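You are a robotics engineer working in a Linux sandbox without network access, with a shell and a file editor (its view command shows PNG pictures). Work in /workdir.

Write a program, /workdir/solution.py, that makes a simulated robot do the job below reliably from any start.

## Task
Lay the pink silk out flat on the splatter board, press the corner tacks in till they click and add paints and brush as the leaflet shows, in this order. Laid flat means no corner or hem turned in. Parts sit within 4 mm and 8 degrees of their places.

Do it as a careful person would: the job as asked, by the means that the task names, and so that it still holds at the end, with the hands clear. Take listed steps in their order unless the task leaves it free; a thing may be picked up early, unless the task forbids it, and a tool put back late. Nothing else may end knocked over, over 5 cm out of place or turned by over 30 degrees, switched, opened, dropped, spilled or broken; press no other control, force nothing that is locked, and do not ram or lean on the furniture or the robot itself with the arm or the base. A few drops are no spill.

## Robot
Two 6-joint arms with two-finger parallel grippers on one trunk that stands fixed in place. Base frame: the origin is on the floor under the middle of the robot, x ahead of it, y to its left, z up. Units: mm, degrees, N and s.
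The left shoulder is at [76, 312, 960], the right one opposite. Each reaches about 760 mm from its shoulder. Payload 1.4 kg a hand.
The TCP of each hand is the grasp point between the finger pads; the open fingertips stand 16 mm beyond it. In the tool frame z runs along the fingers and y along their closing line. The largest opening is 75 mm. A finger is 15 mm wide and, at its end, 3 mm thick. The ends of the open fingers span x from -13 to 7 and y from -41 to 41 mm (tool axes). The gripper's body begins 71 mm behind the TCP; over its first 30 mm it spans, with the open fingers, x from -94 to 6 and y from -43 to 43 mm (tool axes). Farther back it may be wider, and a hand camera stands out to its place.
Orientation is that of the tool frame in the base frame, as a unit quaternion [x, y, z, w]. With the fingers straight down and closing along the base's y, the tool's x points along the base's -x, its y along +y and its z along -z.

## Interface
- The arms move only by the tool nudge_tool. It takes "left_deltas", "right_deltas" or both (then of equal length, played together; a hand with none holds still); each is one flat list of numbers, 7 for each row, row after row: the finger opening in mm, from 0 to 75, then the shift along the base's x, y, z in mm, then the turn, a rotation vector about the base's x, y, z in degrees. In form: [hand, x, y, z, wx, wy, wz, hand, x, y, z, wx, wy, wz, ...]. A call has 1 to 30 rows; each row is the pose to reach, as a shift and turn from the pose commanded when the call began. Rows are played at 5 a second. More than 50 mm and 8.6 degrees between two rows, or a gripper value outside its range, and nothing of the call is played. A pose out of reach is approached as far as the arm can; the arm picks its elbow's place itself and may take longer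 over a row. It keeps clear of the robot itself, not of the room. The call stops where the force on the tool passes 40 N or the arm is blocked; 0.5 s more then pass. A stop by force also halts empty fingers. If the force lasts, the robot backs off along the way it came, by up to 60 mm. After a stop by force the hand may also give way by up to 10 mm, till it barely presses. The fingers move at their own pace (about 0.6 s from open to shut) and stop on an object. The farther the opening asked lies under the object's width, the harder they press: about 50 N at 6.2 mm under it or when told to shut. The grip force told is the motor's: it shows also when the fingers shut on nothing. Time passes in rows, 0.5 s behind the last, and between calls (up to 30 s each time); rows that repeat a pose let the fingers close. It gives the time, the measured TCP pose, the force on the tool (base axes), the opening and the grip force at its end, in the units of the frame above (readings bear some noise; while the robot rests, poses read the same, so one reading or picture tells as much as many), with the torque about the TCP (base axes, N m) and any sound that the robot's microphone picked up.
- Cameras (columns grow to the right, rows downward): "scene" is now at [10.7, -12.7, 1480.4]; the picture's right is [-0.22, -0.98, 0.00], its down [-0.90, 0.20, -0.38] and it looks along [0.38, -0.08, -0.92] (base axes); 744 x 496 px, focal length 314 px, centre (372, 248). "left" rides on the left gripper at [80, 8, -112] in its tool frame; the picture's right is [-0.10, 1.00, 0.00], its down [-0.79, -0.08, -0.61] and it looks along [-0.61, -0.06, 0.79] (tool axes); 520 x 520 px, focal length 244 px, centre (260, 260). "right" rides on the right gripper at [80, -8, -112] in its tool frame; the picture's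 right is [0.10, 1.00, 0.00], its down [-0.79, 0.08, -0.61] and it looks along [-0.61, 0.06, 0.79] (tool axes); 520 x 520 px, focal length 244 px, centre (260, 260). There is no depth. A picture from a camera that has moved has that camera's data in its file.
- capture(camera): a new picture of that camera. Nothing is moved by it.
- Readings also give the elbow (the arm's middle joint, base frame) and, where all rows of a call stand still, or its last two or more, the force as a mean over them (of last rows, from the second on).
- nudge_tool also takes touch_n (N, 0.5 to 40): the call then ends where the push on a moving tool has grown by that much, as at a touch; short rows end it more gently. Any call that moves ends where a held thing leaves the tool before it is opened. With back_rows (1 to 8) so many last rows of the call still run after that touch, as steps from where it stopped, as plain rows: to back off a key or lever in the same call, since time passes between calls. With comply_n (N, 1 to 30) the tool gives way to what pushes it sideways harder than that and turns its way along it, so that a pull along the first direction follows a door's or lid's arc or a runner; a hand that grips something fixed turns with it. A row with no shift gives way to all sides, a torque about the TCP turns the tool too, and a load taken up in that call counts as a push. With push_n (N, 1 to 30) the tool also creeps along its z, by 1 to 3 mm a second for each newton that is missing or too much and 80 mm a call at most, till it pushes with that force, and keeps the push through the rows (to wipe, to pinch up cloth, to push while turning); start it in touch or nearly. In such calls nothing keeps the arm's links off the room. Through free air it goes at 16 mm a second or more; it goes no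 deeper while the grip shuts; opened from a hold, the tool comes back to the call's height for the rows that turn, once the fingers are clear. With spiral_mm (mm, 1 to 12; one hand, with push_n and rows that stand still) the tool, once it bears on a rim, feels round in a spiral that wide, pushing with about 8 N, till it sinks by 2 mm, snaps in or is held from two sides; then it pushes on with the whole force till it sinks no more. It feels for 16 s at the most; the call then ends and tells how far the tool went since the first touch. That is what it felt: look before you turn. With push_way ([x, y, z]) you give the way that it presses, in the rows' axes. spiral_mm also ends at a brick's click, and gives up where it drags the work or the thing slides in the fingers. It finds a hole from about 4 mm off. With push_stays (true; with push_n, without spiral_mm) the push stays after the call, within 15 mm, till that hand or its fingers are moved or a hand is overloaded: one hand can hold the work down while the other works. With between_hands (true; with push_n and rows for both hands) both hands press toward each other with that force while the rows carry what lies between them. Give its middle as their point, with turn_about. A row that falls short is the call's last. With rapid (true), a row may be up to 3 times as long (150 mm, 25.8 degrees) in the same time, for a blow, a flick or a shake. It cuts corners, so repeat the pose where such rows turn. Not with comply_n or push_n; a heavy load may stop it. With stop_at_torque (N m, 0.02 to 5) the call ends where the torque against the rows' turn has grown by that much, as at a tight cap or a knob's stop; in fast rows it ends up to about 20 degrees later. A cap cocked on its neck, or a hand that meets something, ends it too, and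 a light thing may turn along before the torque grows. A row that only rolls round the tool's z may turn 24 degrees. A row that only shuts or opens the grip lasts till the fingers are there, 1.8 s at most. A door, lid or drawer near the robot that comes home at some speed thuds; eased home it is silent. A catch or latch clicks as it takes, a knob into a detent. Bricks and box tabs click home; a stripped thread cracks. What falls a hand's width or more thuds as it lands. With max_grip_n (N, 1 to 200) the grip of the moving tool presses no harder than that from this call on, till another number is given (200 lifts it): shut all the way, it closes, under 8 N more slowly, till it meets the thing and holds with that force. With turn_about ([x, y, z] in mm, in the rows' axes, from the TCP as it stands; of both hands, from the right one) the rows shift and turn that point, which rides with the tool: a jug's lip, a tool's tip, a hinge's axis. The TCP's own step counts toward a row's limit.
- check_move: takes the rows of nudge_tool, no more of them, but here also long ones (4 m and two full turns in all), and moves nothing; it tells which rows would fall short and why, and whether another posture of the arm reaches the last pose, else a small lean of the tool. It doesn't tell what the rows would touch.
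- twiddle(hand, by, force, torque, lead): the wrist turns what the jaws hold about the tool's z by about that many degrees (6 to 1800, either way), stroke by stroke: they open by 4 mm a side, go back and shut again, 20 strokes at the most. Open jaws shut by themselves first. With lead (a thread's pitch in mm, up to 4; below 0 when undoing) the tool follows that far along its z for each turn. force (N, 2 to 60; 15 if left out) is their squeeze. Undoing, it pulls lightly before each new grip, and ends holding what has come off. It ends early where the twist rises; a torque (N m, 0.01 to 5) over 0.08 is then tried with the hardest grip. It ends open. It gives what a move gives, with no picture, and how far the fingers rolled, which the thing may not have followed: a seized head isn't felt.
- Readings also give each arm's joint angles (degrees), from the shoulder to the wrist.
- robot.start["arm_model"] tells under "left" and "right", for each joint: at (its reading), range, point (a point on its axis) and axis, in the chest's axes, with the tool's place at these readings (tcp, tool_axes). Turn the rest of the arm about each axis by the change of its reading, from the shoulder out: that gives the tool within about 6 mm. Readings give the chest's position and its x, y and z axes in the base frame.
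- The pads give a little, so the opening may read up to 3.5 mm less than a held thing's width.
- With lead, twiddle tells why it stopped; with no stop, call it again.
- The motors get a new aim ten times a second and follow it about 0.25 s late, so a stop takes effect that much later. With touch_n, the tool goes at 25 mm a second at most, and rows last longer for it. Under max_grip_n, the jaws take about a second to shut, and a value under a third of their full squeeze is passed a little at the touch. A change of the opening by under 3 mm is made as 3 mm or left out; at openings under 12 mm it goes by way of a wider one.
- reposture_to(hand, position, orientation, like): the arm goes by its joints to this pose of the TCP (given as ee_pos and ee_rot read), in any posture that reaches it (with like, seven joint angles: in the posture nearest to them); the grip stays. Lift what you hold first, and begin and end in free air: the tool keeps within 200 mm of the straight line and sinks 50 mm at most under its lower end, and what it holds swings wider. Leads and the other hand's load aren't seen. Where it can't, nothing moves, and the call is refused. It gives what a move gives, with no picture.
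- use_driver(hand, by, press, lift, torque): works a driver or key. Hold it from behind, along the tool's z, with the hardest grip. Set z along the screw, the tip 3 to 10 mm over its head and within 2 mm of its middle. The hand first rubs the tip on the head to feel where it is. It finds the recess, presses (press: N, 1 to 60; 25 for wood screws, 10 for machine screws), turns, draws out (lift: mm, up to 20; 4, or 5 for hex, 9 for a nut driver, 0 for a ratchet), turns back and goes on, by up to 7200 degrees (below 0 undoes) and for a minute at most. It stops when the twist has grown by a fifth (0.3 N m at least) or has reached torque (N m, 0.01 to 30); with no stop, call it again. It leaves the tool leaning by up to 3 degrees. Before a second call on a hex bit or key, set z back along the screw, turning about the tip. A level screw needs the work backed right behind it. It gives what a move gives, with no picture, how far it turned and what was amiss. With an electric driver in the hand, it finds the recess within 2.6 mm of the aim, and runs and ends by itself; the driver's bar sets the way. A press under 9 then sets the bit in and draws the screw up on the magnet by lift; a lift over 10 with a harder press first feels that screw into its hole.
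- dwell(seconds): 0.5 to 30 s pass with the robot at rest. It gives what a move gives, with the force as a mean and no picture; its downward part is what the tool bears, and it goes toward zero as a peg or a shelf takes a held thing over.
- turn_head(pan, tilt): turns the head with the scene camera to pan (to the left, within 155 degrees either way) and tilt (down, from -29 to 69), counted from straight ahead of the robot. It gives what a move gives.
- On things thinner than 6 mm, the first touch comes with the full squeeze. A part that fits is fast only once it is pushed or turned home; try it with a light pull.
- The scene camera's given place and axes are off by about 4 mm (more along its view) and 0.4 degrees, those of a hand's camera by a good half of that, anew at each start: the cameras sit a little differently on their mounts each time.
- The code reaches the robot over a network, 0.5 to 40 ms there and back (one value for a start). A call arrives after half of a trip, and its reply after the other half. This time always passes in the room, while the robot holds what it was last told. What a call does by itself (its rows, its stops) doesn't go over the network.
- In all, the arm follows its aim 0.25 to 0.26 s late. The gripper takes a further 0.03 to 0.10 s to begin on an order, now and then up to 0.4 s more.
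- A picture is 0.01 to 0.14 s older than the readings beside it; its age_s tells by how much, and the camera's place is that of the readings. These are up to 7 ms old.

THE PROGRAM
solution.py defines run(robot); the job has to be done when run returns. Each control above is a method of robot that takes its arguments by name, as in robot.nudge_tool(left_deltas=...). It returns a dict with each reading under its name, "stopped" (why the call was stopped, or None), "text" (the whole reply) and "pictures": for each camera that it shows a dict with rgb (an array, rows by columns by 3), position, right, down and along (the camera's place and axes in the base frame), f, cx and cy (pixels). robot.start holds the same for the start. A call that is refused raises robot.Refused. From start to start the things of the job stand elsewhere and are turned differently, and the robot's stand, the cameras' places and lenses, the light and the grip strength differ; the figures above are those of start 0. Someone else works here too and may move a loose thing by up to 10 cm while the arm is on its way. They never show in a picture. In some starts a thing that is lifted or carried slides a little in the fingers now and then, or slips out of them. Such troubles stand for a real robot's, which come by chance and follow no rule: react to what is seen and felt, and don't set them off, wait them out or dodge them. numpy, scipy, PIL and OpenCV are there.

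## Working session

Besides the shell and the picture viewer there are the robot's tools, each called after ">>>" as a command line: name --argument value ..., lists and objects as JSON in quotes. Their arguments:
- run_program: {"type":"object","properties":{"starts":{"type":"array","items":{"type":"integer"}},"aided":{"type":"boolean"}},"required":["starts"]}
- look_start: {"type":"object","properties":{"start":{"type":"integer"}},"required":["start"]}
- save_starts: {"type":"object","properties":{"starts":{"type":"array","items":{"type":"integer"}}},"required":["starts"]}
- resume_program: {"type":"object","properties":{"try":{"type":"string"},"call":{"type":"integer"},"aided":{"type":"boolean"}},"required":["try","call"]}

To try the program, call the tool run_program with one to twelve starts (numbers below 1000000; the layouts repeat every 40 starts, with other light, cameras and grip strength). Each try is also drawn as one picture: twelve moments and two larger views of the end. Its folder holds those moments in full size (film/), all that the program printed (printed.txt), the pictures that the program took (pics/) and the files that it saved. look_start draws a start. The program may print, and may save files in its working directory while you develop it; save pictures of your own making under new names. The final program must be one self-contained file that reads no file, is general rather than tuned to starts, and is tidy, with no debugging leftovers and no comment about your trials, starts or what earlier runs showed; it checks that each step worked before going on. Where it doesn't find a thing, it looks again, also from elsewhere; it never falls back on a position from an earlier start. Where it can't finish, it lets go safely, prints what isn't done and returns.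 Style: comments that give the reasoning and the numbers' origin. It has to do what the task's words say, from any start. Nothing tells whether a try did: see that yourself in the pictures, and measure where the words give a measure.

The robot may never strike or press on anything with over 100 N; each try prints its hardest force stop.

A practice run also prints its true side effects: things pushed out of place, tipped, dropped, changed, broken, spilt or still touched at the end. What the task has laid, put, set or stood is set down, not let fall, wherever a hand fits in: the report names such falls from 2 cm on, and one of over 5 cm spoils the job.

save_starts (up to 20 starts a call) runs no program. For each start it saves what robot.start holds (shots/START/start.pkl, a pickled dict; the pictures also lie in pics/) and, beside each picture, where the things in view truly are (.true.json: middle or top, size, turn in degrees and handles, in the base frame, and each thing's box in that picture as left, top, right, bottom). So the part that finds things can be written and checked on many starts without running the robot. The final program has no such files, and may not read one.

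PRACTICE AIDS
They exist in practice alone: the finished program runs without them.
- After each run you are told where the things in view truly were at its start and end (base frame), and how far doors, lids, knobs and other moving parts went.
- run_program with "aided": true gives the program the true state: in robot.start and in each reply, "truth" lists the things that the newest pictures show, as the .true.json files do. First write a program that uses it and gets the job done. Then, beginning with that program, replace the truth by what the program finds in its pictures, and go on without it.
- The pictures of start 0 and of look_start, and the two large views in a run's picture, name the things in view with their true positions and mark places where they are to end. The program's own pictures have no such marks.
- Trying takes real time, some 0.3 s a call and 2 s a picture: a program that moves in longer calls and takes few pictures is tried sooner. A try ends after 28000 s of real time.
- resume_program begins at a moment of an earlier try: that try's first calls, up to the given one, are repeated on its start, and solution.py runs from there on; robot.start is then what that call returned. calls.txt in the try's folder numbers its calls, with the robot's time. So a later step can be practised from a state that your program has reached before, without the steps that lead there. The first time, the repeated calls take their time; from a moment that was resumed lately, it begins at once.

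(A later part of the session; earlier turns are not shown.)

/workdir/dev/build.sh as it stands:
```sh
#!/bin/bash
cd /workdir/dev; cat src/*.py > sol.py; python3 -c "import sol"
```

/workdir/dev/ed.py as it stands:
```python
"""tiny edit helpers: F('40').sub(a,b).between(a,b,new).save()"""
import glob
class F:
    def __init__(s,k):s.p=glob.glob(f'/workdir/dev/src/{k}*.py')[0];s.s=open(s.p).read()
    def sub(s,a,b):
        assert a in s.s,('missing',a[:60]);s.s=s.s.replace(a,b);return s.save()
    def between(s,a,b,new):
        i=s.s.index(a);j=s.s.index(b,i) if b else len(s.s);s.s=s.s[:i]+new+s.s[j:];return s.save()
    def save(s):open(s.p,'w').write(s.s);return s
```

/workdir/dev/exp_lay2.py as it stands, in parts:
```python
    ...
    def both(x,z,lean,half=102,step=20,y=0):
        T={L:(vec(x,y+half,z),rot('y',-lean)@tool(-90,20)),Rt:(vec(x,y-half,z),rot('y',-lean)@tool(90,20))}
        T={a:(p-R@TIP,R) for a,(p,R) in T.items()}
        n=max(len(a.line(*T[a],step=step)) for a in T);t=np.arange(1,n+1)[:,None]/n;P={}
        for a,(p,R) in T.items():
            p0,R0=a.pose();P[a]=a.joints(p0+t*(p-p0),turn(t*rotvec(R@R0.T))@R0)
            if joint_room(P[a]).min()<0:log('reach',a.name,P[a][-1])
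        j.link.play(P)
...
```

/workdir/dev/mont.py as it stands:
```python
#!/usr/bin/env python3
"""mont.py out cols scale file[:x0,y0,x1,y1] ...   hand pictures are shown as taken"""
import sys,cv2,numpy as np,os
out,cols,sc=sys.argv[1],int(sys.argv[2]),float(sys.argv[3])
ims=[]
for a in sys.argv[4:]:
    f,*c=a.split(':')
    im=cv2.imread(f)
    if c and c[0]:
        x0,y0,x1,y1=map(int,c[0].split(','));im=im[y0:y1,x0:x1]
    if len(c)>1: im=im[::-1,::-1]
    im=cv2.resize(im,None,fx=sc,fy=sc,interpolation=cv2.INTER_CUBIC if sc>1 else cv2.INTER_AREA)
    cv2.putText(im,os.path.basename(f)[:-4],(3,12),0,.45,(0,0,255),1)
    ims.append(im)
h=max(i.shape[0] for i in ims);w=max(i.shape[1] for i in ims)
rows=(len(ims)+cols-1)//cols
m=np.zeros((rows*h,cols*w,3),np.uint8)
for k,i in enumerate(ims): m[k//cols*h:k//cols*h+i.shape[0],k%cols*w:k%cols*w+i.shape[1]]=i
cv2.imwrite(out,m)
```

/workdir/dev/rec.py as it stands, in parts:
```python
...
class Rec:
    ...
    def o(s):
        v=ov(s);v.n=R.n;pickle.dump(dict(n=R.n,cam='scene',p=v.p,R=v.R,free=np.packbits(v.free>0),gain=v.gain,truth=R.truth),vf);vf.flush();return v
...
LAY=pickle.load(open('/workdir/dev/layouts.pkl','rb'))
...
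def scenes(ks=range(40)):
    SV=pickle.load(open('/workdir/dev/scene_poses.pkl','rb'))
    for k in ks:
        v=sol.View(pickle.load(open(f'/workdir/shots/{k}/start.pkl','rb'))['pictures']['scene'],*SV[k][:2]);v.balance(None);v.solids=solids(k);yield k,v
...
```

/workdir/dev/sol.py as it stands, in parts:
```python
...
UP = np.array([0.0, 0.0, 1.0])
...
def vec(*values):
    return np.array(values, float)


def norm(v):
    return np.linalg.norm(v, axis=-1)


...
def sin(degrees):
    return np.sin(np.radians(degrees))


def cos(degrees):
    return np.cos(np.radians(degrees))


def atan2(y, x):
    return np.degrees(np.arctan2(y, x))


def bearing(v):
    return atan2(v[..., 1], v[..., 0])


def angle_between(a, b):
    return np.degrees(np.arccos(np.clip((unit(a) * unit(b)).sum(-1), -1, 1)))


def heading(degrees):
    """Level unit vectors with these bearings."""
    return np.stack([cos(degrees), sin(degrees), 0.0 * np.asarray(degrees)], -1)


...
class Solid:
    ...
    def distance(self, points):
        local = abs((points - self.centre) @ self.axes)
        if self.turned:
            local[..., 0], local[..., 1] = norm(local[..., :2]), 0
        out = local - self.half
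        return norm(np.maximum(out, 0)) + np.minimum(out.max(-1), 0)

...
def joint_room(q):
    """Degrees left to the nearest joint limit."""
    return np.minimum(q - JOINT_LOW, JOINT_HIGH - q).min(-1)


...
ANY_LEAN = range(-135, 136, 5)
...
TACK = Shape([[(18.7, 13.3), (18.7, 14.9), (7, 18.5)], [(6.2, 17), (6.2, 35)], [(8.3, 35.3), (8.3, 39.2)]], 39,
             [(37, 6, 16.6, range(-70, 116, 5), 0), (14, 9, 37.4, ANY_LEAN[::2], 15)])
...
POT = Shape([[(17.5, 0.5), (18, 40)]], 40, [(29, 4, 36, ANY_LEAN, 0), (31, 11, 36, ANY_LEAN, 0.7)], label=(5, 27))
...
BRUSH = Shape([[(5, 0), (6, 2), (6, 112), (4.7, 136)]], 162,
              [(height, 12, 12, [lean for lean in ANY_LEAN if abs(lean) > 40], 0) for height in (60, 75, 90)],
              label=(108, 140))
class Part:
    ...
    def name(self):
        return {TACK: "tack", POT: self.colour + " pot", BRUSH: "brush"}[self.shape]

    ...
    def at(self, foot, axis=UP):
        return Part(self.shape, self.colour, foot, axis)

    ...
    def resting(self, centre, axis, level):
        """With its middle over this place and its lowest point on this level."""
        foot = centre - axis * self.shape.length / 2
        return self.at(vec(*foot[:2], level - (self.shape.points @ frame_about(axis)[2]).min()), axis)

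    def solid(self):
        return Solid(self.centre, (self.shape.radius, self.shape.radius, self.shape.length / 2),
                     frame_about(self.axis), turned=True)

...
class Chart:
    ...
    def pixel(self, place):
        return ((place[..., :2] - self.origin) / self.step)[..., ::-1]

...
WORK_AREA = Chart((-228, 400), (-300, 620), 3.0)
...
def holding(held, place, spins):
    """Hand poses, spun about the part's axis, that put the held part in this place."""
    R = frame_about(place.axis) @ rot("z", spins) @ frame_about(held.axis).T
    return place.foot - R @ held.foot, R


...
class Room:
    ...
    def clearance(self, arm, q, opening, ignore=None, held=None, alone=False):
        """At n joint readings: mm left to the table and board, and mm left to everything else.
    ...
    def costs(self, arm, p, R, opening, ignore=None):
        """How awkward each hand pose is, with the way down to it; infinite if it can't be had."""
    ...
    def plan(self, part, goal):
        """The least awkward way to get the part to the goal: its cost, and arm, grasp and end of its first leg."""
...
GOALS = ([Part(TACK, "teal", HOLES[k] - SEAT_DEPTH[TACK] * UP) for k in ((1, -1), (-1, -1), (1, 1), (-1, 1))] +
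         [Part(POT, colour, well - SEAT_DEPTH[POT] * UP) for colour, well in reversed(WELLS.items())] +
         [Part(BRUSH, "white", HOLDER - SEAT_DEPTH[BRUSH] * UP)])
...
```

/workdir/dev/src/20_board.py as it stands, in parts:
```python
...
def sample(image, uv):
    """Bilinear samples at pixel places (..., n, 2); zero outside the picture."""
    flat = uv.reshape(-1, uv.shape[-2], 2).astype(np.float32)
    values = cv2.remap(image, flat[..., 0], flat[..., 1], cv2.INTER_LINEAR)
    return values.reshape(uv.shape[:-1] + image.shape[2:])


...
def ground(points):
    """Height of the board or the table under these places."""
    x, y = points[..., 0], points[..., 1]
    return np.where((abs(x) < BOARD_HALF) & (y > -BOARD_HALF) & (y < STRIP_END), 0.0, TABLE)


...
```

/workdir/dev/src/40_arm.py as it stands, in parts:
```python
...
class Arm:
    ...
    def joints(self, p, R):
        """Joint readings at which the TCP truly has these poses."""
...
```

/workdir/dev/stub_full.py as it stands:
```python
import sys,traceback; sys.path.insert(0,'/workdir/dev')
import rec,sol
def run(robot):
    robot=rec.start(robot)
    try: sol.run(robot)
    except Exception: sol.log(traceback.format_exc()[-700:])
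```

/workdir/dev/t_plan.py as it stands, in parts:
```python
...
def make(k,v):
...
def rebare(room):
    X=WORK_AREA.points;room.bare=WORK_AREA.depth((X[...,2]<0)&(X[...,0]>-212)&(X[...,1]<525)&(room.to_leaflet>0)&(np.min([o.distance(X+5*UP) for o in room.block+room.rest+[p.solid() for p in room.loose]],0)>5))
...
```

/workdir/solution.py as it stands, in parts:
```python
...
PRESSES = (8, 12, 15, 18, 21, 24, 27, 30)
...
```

```bash
cd /workdir/dev && cat > t_mc.py <<'E'
from t_plan import *
def case(k,v,seed):
    rng=np.random.default_rng(seed*100+k);room=make(k,v)
    kind=[TACK,TACK,POT,BRUSH,TACK][seed%5]
    parts=[p for p in room.loose if p.shape is kind];part=parts[rng.integers(len(parts))];room.loose.remove(part)
    for _ in range(500):
        c=part.centre+heading(rng.uniform(0,360))*rng.uniform(30,100)
        tilt={TACK:rng.choice([35,35,113]),POT:rng.choice([0,0,90]),BRUSH:90}[kind]
        way=rng.uniform(0,360) if kind is not BRUSH else bearing(part.axis)+rng.uniform(-40,40)
        new=part.resting(c,sin(tilt)*heading(way)+cos(tilt)*UP,ground(c));pts=np.vstack(new.pieces+[new.foot,new.centre])
        if np.ptp(ground(pts))==0 and pts[:,0].min()>-205 and pts[:,1].max()<525 and sample(room.to_leaflet,WORK_AREA.pixel(pts)).min()>5 and min(o.distance(pts).min() for o in room.block+room.rest+[room.holder]+[p.solid() for p in room.loose])>4 and not(ground(c)==0 and c[1]>150):break
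    else:return None
    g=[i for i,goal in enumerate(GOALS) if goal.name==new.name][-1]
    room.placed=GOALS[:g];room.loose=[p for p in room.loose if p.name not in [q.name for q in room.placed]]+[new]
    rebare(room);return room,new,GOALS[g]
def chain(room,part,goal):
    s='';c0=None
    for leg in range(4):
        c,arm,held,to=room.plan(part,goal);c0=c0 or c
        if c==np.inf:return 'FAIL'+s
        s+=f' {arm.name[0]}{atan2(-held.axis[0],-held.axis[2]):.0f}'+'D'*(held.girth==37.4)+f'({c:.0f})'
        room.loose.remove(part);part=to;room.loose.append(part)
        if to is goal:return ('ok  ' if c0<60 else 'hard')+s
    return 'LONG'+s
if __name__=='__main__':
  for k,v in rec.scenes(range(int(sys.argv[1]),40,2)):
    for seed in range(int(sys.argv[2]),int(sys.argv[3])):
        x=case(k,v,seed)
        if x:
            room,part,goal=x
            print(k,seed,part.name,(part.centre+rec.LAY[k][0]).round(),f'{angle_between(part.axis,UP):.0f}@{bearing(part.axis):.0f}',chain(*x),flush=True)
E
export OMP_NUM_THREADS=1 OPENBLAS_NUM_THREADS=1
nohup python3 t_mc.py 0 0 10 > /tmp/mc0.txt 2>&1 &
nohup python3 t_mc.py 1 0 10 > /tmp/mc1.txt 2>&1 &
cd ..; for s in 240 241 246 247; do echo $s; ls runs/033_start$s/pics | grep scene.png | cut -d_ -f1 | sort -n | tr '\n' ' '; echo; done; cat dev/src/60_silk.py
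```

```text
240
000 005 006 041 091 129 165 201 238 271 306 340 377 410 447 482 503 515 1001 1022 
241
000 005 006 040 067 082 098 115 131 145 161 162 175 604 626 
246
000 005 006 040 065 107 144 181 218 232 266 283 321 357 396 434 469 483 484 496 1038 1059 
247
000 005 006 041 066 084 098 117 135 154 173 189 208 227 246 263 276 288 304 319 335 336 348 365 392 450 477 497 524 984 1005 
# ---------------------------------------------------------- laying the silk

# The spot of the fingers' ends (tool frame) that touches first.
TIP = vec(4, 0, FINGERTIP)
# Pictures brighter than this burn out both silk and board.
GLARE = 1.15
# Fingers that start less than 40 mm apart raise no fold. They pinch just inside a corner and close across
# one hem: a slanting pinch would draw the corner into a cone and roll a hem under.
PINCH, FROM_HEM, FROM_SIDE = 42.0, 29.0, 16.0
# Pressed on with so many newtons, the silk goes with the fingers and slips on the board.
DRAG = 6.0
# The pinched corner's way to the near left of the square: x, y, height and the hand's yaw. The silk swings
# in behind that corner; this bow leaves it about square to the board.
DRAWING = ((50, -110, 45, 45), (35, 20, 45, 60), (-52, 88, 35, 78), (-52, 86, 6, 78))
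# While it is smoothed, the silk stays off the wells and the leaflet and does not hang far over the board's edges.
SILK_BOUNDS = vec(-172, -190, 0), vec(168, 172, 0)


class Laying:
    """Getting the silk onto the board, flat and square."""

    def __init__(self, robot):
        self.robot, self.room = robot, robot.room
        self.nudged = None              # the corner that was just moved a little
        self.losses = np.zeros((4, 2))  # what such a move at each corner is known to miss

    def inspect(self):
        """The silk as the head sees it or, if that is dazzled, the hands."""
        robot = self.robot
        for arm in robot.arms:
            robot.park(arm)
        views = [robot.overview()]
        if views[0].gain.max() > GLARE:
            for arm in robot.arms:
                for aim, twist in (((0, 30, 0), 0), ((0, -60, 0), 40), ((-40, -150, 0), -30), ((-40, -330, 0), 0)):
                    views += robot.look_at(arm, vec(*aim), 340, twist, 10, twist)
                robot.park(arm)
        silk = Silk(views)
        log("silk", silk)
        return silk

    def press_on(self, arm, spot, R, opening):
        robot, p = self.robot, spot - R @ TIP
        robot.park(self.room.other(arm))
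        arm.opening = opening
        robot.travel(arm, arm.joints(p + HOVER * UP, R))
        robot.look(arm)  # tells the arm where exactly it is
        arm.move(p + 8 * UP, R, step=15)
        arm.settle(p + 5 * UP, R, 1.5)
        arm.touching, arm.push = True, -DRAG * UP
        arm.move(p + UP, R, step=1.5)

    def handiest(self, arm, spots, R, opening):
        """Cost and axes of the least awkward of these ways to have the fingertips at the spots."""
        cost = sum(self.room.costs(arm, spot + 8 * UP - R @ TIP, R, opening) for spot in spots)
        # The robot's own guard stops a hand that leans back over its plate.
        cost = cost + (angle_between(R[:, :, 2], -UP) / 20) ** 2
        return cost.min(), R[cost.argmin()]

    def carry(self, arm, spot, yaw, step=20.0):
        """Take the pinched fold to this spot, leaning out no more than the reach demands."""
        outward = np.cross(heading(bearing(spot - arm.base)), UP)
        for lean in range(8, 70, 4):
            R = turn(lean * outward) @ tool(yaw)
            room = joint_room(arm.line(spot - R @ TIP, R))
            if room[-1] > 12 and room.min() > 3:
                break
        arm.move(spot - R @ TIP, R, step)
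        # A single fold reads 1.5 mm or more.
        if arm.width < 0.7:
            raise Trouble("the silk is not in the fingers")
        return R

    def draw(self, silk):
        """Pinch a corner and draw the silk across the board by it. It mostly unfolds as it trails."""
        arm, choices = self.robot.right, []
        for corner in silk.corners() + [Corner(silk.centre, heading(-120), 20)]:
            spot = corner.place + FROM_SIDE * corner.hem + FROM_HEM * np.cross(UP, corner.hem)
            spot[2] = ground(spot)
            turns = grid(bearing(corner.hem) + vec(180, 0), (0, 15, 30))
            cost, R = self.handiest(arm, [spot], tool(*turns.T), PINCH)
            # The corner that is already at the near left need not be drawn over the rest.
            choices.append((cost / 3 + corner.flaw + angle_between(spot - silk.centre, QUARTERS[1]) / 30, spot, R))
        cost, spot, R = min(choices, key=lambda choice: choice[0])
        if cost == np.inf:
            raise Trouble("the silk is out of reach")
        self.press_on(arm, spot, R, PINCH)
        arm.grip(0)
        log("pinch", spot, bearing(-R[:, 0]), arm.width)
        arm.push = 0 * UP
        arm.move(spot - R @ TIP + 6 * UP, R, step=3)
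        arm.touching = False
        if spot[1] < -120:
            way = [(*spot[:2], 45, 55)]
        else:
            # From the board it is lifted till it hangs free and let down at the right, to get the same run.
            way = [(*spot[:2], 300, 45), (0, -260, 300, 45), (30, -220, 170, 45)]
        for *spot, yaw in way + list(DRAWING):
            R = self.carry(arm, vec(*spot), yaw, step=min(20, spot[2]))
        arm.touching, arm.push = True, -DRAG * UP
        arm.move(vec(*spot[:2], 1) - R @ TIP, R, step=3)
        # The hand leans, so it opens with only its near finger on the silk, which then draws the pinched fold out.
        arm.opening, finger = PINCH, TIP - (0, np.sign(R[2, 1]) * PINCH / 2, 0)
        arm.move(vec(-62, 90, 1) - R @ finger, R, step=3)
        arm.move(vec(-95, 110, 1) - R @ finger, R, step=5)
        self.robot.lift(arm)

    def slide(self, spot, shift):
        """Put shut fingers on the silk at this spot and draw it along, without leaving the board."""
        spot, end = np.clip([spot, spot + shift], 12 - BOARD_HALF, BOARD_HALF - 12) * (1, 1, 0)
        self.nudged, choices = None, []
        for arm in self.robot.arms:
            turns = grid(np.arange(-90, 91, 30) + bearing(spot - arm.base), np.arange(5, 51, 9))
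            choices.append((*self.handiest(arm, [spot, end], tool(*turns.T), 0), arm))
        cost, R, arm = min(choices, key=lambda choice: choice[0])
        if cost == np.inf:
            raise Trouble("no hand reaches that part of the silk")
        self.press_on(arm, spot, R, 0)
        # The first millimetre or so is lost in the gears' play and the cloth's stretch.
        goal = aim = vec(*(arm.pose()[0] + end - spot + 1.3 * unit(shift))[:2], 1 - (R @ TIP)[2])
        # Friction holds the soft arm back; what is still missing is added to the aim.
        for _ in range(5):
            arm.move(aim, R, step=5)
            missing = (goal - arm.pose()[0]) * (1, 1, 0)
            if missing @ unit(shift) < 0.7:
                break
            aim = aim + 0.8 * missing
        log("slid", arm.name, spot[:2], shift[:2])
        self.robot.lift(arm)

    def smooth(self, silk):
        """Draw the silk along its shorter diagonal: folds straighten, and a flap under the trailing end unrolls."""
        ends = silk.lacks > silk.lacks.max() - 1e-6
        a, b = silk.tips[~ends]
        middle, reach = (a + b) / 2, min(14 + silk.lacks.max() / 2, 45)
        low, high = (bound - extreme(silk.outline, 0) for bound, extreme in zip(SILK_BOUNDS, (np.min, np.max)))
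        shifts = np.clip(QUARTERS[ends] * reach - middle, low, high)
        k = (shifts * QUARTERS[ends]).sum(1).argmax()
        # Drawn from the line between its two good tips, it does not swing round. 30 mm in, the fingers
        # also have any flap at this end under them, and don't roll that further.
        way = unit(np.cross(a - b, UP))
        way *= np.sign(way @ QUARTERS[ends][k])
        self.slide(silk.outline[angle_between(silk.outline - middle, way).argmin()] - 30 * way, shifts[k])

    def straighten(self, silk):
        """Draw the corner that falls shortest out to its place. Pushing might raise a fold."""
        short = silk.shortfalls
        # Landing and lifting, the soft arm drags the silk by a few mm, and at one corner always the same way.
        if self.nudged is not None:
            self.losses[self.nudged] = np.clip(self.losses[self.nudged] + 0.7 * short[self.nudged], -5, 5)
        k = norm(np.maximum(short, 0)).argmax()
        shift = QUARTERS[k] * vec(*short[k] + self.losses[k], 0)
        self.slide(silk.tips[k] + 30 * unit(silk.centre - silk.tips[k]), shift)
        self.nudged = k if norm(short[k]) < 8 else None

    def lay(self):
        """Work on the silk until it is seen to fill the square."""
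        least, idle = np.inf, 0
        for count in range(60):
            silk = self.inspect()
            # Within 1.5 mm is the aim; the longer that takes, the more of the 4 mm allowed will do.
            flat, placed = silk.lacks.max() < 8, abs(silk.shortfalls).max() < min(1.5 + count / 20, 2.7)
            if placed and silk.miss < 7:
                return
            try:
                # Once a tack is in, the silk can only be slid about under it.
                if (idle > 4 or abs(silk.centre[:2]).max() > 90) and not self.room.placed:
                    least, idle = np.inf, 0
                    self.draw(silk)
                elif flat and not placed:
                    self.straighten(silk)
                else:
                    idle = 0 if silk.lacks.max() < least - 3 else idle + 1
                    least = min(least, silk.lacks.max())
                    self.smooth(silk)
            except Trouble as trouble:
                log("trouble", trouble)
                self.robot.withdraw()
        raise Trouble("the silk does not lie flat in the square")

    def keep(self):
        """Lay the silk anew if it has been moved by nearly the 4 mm allowed."""
        silk = self.inspect()
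        if abs(silk.shortfalls).max() > 3.7 or silk.miss > 10:
            self.lay()
```

```bash
cd /workdir/runs/033_start247/pics; f=$(ls | grep png | awk -F_ '($1>=360 && $1<=365)||($1>=392&&$1<=450)||($1>=477&&$1<=497)' | sort -n); echo $f; cd /workdir; python3 dev/mont.py v/a.png 7 0.52 $(for x in $f; do echo runs/033_start247/pics/$x:0,0,520,520; done)
```

```text
365_scene.png 392_scene.png 394_left.png 396_left.png 405_right.png 410_right.png 421_left.png 422_right.png 423_left.png 425_right.png 426_left.png 450_scene.png 477_scene.png 479_right.png 481_right.png 485_right.png 490_right.png 497_scene.png
```

View /workdir/v/a.png

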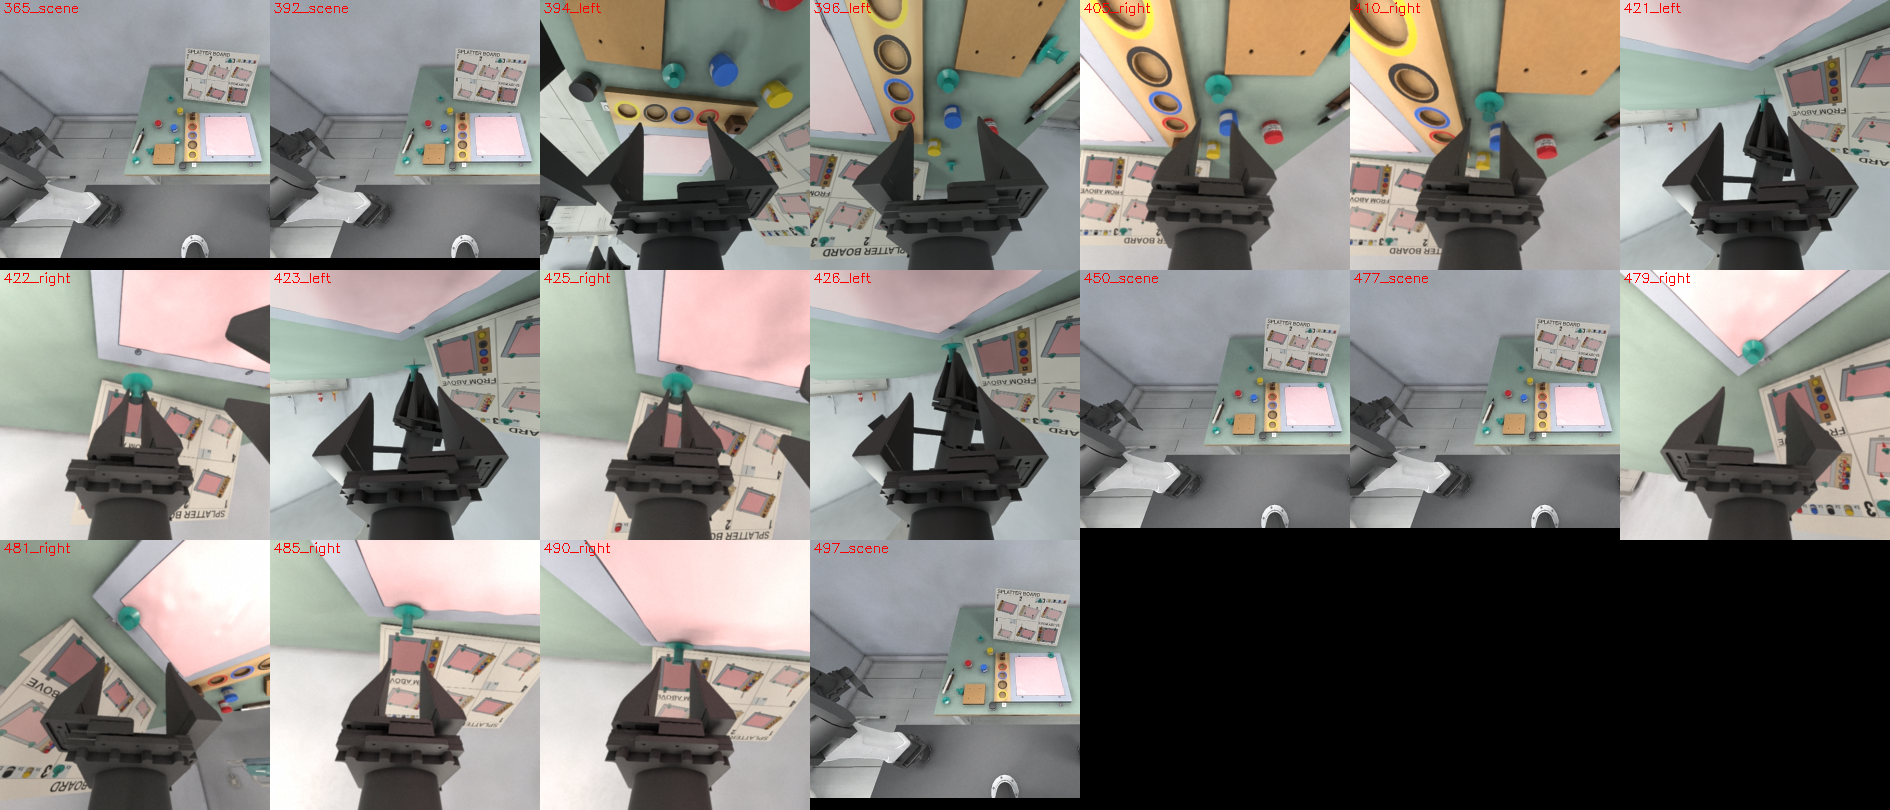

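```bash
sleep 560; cat /tmp/mc?.txt | wc -l; grep -hv ' ok ' /tmp/mc?.txt
```

```text
400
0 6 tack [454. 274. 755.] 113@71 hard l-95D(134) r0(3)
0 8 brush [549. 358. 746.] 90@6 hard l90(164) l90(8)
2 4 tack [237. 434. 755.] 113@-15 hard l95D(121) l35(4)
2 8 brush [558. 482. 746.] 90@-37 hard l110(82) l90(9)
6 3 brush [539. 465. 746.] 90@-3 hard l95(179) l90(9)
6 8 brush [482. 384. 746.] 90@12 hard l105(90) l90(9)
6 9 tack [327. 226. 755.] 113@8 FAIL
8 2 yellow pot [601. 278. 758.] 90@17 FAIL
10 0 tack [528. 298. 755.] 113@-153 FAIL
12 2 red pot [621. 219. 758.] 90@-147 hard l-45(102)
12 5 tack [389. 293. 755.] 113@-57 hard l105D(127) l35(3)
14 3 brush [686. 409. 746.] 90@-2 hard l130(122) l90(8)
14 6 tack [356. 218. 755.] 113@-7 FAIL
14 7 yellow pot [801. 331. 760.] 0@0 FAIL
14 8 brush [640. 401. 746.] 90@-14 hard l115(94) l90(7)
16 4 tack [226. 356. 755.] 113@135 FAIL
16 5 tack [298. 176. 755.] 113@-51 hard r-95D(107) r25(4)
16 8 brush [404. 366. 746.] 90@-47 hard l100(95) l90(9)
18 3 brush [462. 374. 746.] 90@-34 hard l90(152) l90(8)
20 3 brush [636. 365. 746.] 90@8 hard l105(63) l90(8)
20 9 tack [362. 224. 756.] 35@-117 hard l-15(96)
22 1 tack [476. 324. 755.] 113@-64 hard l105D(129) r45(5)
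22 2 blue pot [359. 397. 758.] 90@-38 hard l60(159)
26 4 tack [347. 307. 755.] 113@66 hard l-95D(84) l45(7)
26 7 red pot [189. 391. 758.] 90@-77 FAIL
26 9 tack [172. 178. 755.] 113@-21 FAIL
28 5 tack [701. 442. 755.] 113@-59 FAIL
28 7 black pot [675. 295. 758.] 90@78 FAIL
30 0 tack [427. 134. 755.] 113@85 hard l105D(63) l40(4)
30 5 tack [292.  73. 755.] 113@62 hard l-75D(82) r0(3)
30 8 brush [603. 245. 746.] 90@-38 hard l110(76) l90(8)
32 6 tack [410. 157. 755.] 113@108 hard l-95D(144) l40(4)
32 7 red pot [775. 133. 758.] 90@-145 FAIL
34 2 blue pot [513. 442. 758.] 90@-23 FAIL
34 3 brush [308. 445. 746.] 90@36 hard l70(143)
34 4 tack [219. 198. 755.] 113@-84 hard r-85D(163) l0(3)
34 6 tack [500. 356. 755.] 113@-99 FAIL
34 9 tack [374. 221. 755.] 113@-3 FAIL
38 3 brush [604. 345. 746.] 90@-14 hard l105(66) l90(7)
38 8 brush [634. 259. 746.] 90@-17 hard l110(82) l90(7)
1 7 red pot [579. 266. 758.] 90@-94 FAIL
1 8 brush [470. 410. 746.] 90@-10 hard l100(106) l90(8)
1 9 tack [338. 171. 755.] 113@-149 FAIL
3 3 brush [580. 468. 746.] 90@-1 hard l105(60) l90(8)
3 8 brush [545. 371. 746.] 90@20 hard l95(176) l90(8)
5 4 tack [444.  98. 755.] 113@110 hard l-95D(97) r0(3)
7 0 tack [798. 101. 756.] 35@108 FAIL
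9 3 brush [380. 459. 746.] 90@-7 hard l75(119)
13 2 red pot [675. 312. 758.] 90@95 FAIL
13 8 brush [502. 385. 746.] 90@0 hard l90(148) l90(8)
17 1 tack [220. 127. 755.] 113@-92 FAIL
17 7 red pot [691. 222. 758.] 90@64 FAIL
19 3 brush [485. 442. 746.] 90@25 hard l90(157) l90(9)
23 0 tack [549. 257. 755.] 113@-125 FAIL
23 3 brush [672. 438. 746.] 90@-25 hard l125(114) l90(8)
23 8 brush [601. 421. 746.] 90@41 hard l100(190) l90(8)
25 3 brush [498. 483. 746.] 90@-7 hard l90(162) l90(8)
25 8 brush [472. 495. 746.] 90@10 hard l90(93)
27 0 tack [542. 169. 755.] 113@-36 FAIL
27 3 brush [354. 327. 746.] 90@-17 hard l75(128)
27 9 tack [407. 174. 755.] 113@54 hard l105D(97) l40(5)
29 0 tack [176. 112. 756.] 35@47 FAIL
29 5 tack [178. 300. 756.] 35@179 hard l-55D(130) l-25(8)
31 5 tack [226. 170. 755.] 113@36 hard l95D(175) l40(5)
33 4 tack [387. 173. 755.] 113@152 FAIL
35 4 tack [164. 141. 756.] 35@77 FAIL
35 6 tack [164. 125. 756.] 35@114 FAIL
37 0 tack [411. 290. 755.] 113@-57 FAIL
39 6 tack [269. 331. 755.] 113@-179 FAIL
```

```bash
cd /workdir/dev && cat > t_35.py <<'E'
from t_plan import *
for k,v in rec.scenes([35]):
    room=make(k,v);rebare(room)
    part=min(room.loose,key=lambda p:norm(p.centre-(-166,244,0)));print(part.foot,part.axis,bearing(part.axis))
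    for height,depth,g in ((37,6,16.6),(37,11,16.6),(37,13,16.6),(14,9,37.4),(14,12,37.4)):
      for gape in (19,10):
        for a in room.arms:
            o=[]
            for lean in range(-135,136,5):
                axis=-vec(sin(lean),0,cos(lean));h=part.at(depth*UP-height*axis,axis)
                p,R=holding(h,part,np.arange(0,360,5));c=room.costs(a,p,R,g+gape,part)
                if c.min()<np.inf:
                    i=c.argmin();q=a.joints(p[i:i+1],R[i:i+1])
                    o.append((lean,int(c.min()),int(joint_room(q)[0]),*np.ravel(room.clearance(a,q,g+gape,part,alone=True)).round().astype(int).tolist()))
            print(height,depth,gape,a.name,o)
E
python3 t_35.py; ls -d ../runs/*start35 ../runs/*start75; cd ..; dev/o '031_start75' 200 14
```

```text
[-153.7  238.4  -16. ] [-0.6  0.3  0.7] 155.67114489393373
37 6 19 left []
37 6 19 right []
37 6 10 left []
37 6 10 right []
37 11 19 left []
37 11 19 right []
37 11 10 left []
37 11 10 right []
37 13 19 left []
37 13 19 right []
37 13 10 left []
37 13 10 right []
14 9 19 left [(-70, 168, 36, -3, 1), (-65, 135, 32, -2, 0), (-60, 157, 26, -2, -1), (-55, 176, 21, -2, -3), (-50, 186, 16, -3, -3)]
14 9 19 right []
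14 9 10 left [(-65, 139, 32, -2, 1), (-60, 153, 27, -2, -2), (-55, 121, 21, -1, -1), (-50, 167, 16, -2, -2)]
14 9 10 right []
14 12 19 left [(-70, 142, 37, -2, 0), (-65, 66, 31, 0, 2), (-60, 82, 26, 0, 0), (-55, 88, 21, 0, 0), (-50, 134, 16, -2, -1)]
14 12 19 right []
14 12 10 left [(-70, 176, 38, -3, 1), (-65, 103, 31, -1, 3), (-60, 99, 25, -1, 5), (-55, 78, 20, -1, 3), (-50, 118, 16, 0, -1)]
14 12 10 right []
../runs/005_start35
../runs/031_start75
== 031_start75
[565 885s] plan inf left -70.0 [-131. 95. 9.] [0. 0. 1.]
[565 885s] TROUBLE no hand can take the tack to its place
[589 922s] found <tack [-166.3 243.5 -2.8] tilt 42@168 q0.86 err [-0.3 -0.5 -0.8] t44>
[589 922s] found <brush [83.7 455. -6.2] tilt 90@-5 q0.97 err [1.7 -1. -0.2] t90>
[589 922s] found <yellow pot [111.1 311.8 0.3] tilt 1@-145 q0.91 err [0.1 -0.2 0.3] t0>
[589 922s] found <blue pot [173.8 399. -0.1] tilt 1@-137 q0.85 err [-0.2 0. -0.1] t0>
[589 922s] found <red pot [24.7 335.6 -0.4] tilt 1@-106 q0.80 err [-0.3 -0.4 -0.4] t0>
[589 922s] seated <tack [130.8 -94.8 7.6] tilt 1@76 q0.98 err [-0.2 0.2 -0.4] t0>
[589 922s] seated <tack [-131. -94.8 8.4] tilt 0@98 q0.94 err [-0. 0.2 0.4] t0>
[589 922s] seated <tack [130.7 95. 7.7] tilt 1@-164 q1.00 err [-0.3 -0. -0.3] t0>
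[593 935s] examined 2 <tack [-166.1 244. -2.7] tilt 42@168 q0.81 err [-0.1 -0. -0.7] t44> [0.2 0.4 0.1]
[593 935s] plan inf left -70.0 [-131. 95. 9.] [0. 0. 1.]
[593 935s] TROUBLE no hand can take the tack to its place
Stopped, as no hand can take the tack to its place. Not done: tack, red pot, blue pot, black pot, yellow pot, brush.
```

```bash
cd /workdir/dev && python3 - <<'E'
from ed import F
F('30').sub('''# A tack is held by its head, at angles that keep its disc off the fingers; by the disc only to set it up.
''','''# A tack is held by its head, at angles that keep its disc off the fingers; by the disc only to set it up.
# The very ends of the fingers hold less well, but get at a part that lies low.
''').sub('''             [(37, 6, 16.6, range(-70, 116, 5), 0), (14, 9, 37.4, ANY_LEAN[::2], 15)])''','''             [(37, 6, 16.6, range(-70, 116, 5), 0), (37, 11.5, 16.6, range(-80, 121, 10), 12),
              (14, 9, 37.4, ANY_LEAN[::2], 15), (14, 12, 37.4, ANY_LEAN[::2], 25)])''')
F('70').sub("PRESSES = (8, 12, 15, 18, 21, 24, 27, 30)","PRESSES = (8, 12, 15, 18, 21, 24, 27, 30, 33, 36)").sub("# Newtons on a tack, step by step, so that it gets no more than it needs; push fits take up to about 25.\n","# Newtons on a tack, step by step, so that it gets no more than it needs. Push fits take up to about 25,\n# and the joints' friction swallows up to 10 more.\n")
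E
./build.sh
cat > t_mc2.py <<'E'
from t_mc import *
cases=[tuple(map(int,l.split()[:2])) for l in open(sys.argv[1]) if any(w in l for w in sys.argv[2].split(','))]
for k,seed in cases:
    (k,v),=rec.scenes([k]);x=case(k,v,seed);room,part,goal=x;t0=time.time()
    print(k,seed,part.name,(part.centre+rec.LAY[k][0]).round(),f'{angle_between(part.axis,UP):.0f}@{bearing(part.axis):.0f}',chain(*x),f'{time.time()-t0:.0f}s',flush=True)
E
export OMP_NUM_THREADS=1 OPENBLAS_NUM_THREADS=1
(python3 t_mc2.py /tmp/mc0.txt FAIL > /tmp/f0.txt & python3 t_mc2.py /tmp/mc1.txt FAIL > /tmp/f1.txt; wait); cat /tmp/f?.txt; python3 t_plan.py 35
```

```text
6 9 tack [327. 226. 755.] 113@8 hard l110(152) l40(4) 6s
8 2 yellow pot [601. 278. 758.] 90@17 FAIL 1s
10 0 tack [528. 298. 755.] 113@-153 ok   l-80(45) r5(4) 9s
14 6 tack [356. 218. 755.] 113@-7 FAIL 2s
14 7 yellow pot [801. 331. 760.] 0@0 FAIL 1s
16 4 tack [226. 356. 755.] 113@135 FAIL 2s
26 7 red pot [189. 391. 758.] 90@-77 FAIL 2s
26 9 tack [172. 178. 755.] 113@-21 FAIL 2s
28 5 tack [701. 442. 755.] 113@-59 FAIL 2s
28 7 black pot [675. 295. 758.] 90@78 FAIL 1s
32 7 red pot [775. 133. 758.] 90@-145 FAIL 1s
34 2 blue pot [513. 442. 758.] 90@-23 FAIL 1s
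34 6 tack [500. 356. 755.] 113@-99 FAIL 2s
34 9 tack [374. 221. 755.] 113@-3 FAIL 2s
1 7 red pot [579. 266. 758.] 90@-94 FAIL 1s
1 9 tack [338. 171. 755.] 113@-149 FAIL 2s
7 0 tack [798. 101. 756.] 35@108 FAIL 1s
13 2 red pot [675. 312. 758.] 90@95 FAIL 1s
17 1 tack [220. 127. 755.] 113@-92 FAIL 2s
17 7 red pot [691. 222. 758.] 90@64 FAIL 1s
23 0 tack [549. 257. 755.] 113@-125 hard l110(91) l35(3) 8s
27 0 tack [542. 169. 755.] 113@-36 FAIL 2s
29 0 tack [176. 112. 756.] 35@47 hard l-10(171) 7s
33 4 tack [387. 173. 755.] 113@152 ok   l-80(35) l30(5) 9s
35 4 tack [164. 141. 756.] 35@77 FAIL 2s
35 6 tack [164. 125. 756.] 35@114 FAIL 2s
37 0 tack [411. 290. 755.] 113@-57 hard l110(158) l-35(8) 5s
39 6 tack [269. 331. 755.] 113@-179 FAIL 2s
35 41s  | r45(4) | l0(4) | l40(5) | l-65D(100) l0 |red l10(3) |blu l10(4) |bla l-20(8) |yel l0(4) |whi l85(11)
```

```bash
cd /workdir && df -h . | tail -1 && du -sh runs && cp solution.py dev/solution_033.py && cp dev/stub_full.py solution.py
```

```text
/dev/vda        252G  9.9G   72G  13% /
7.9G	runs
```

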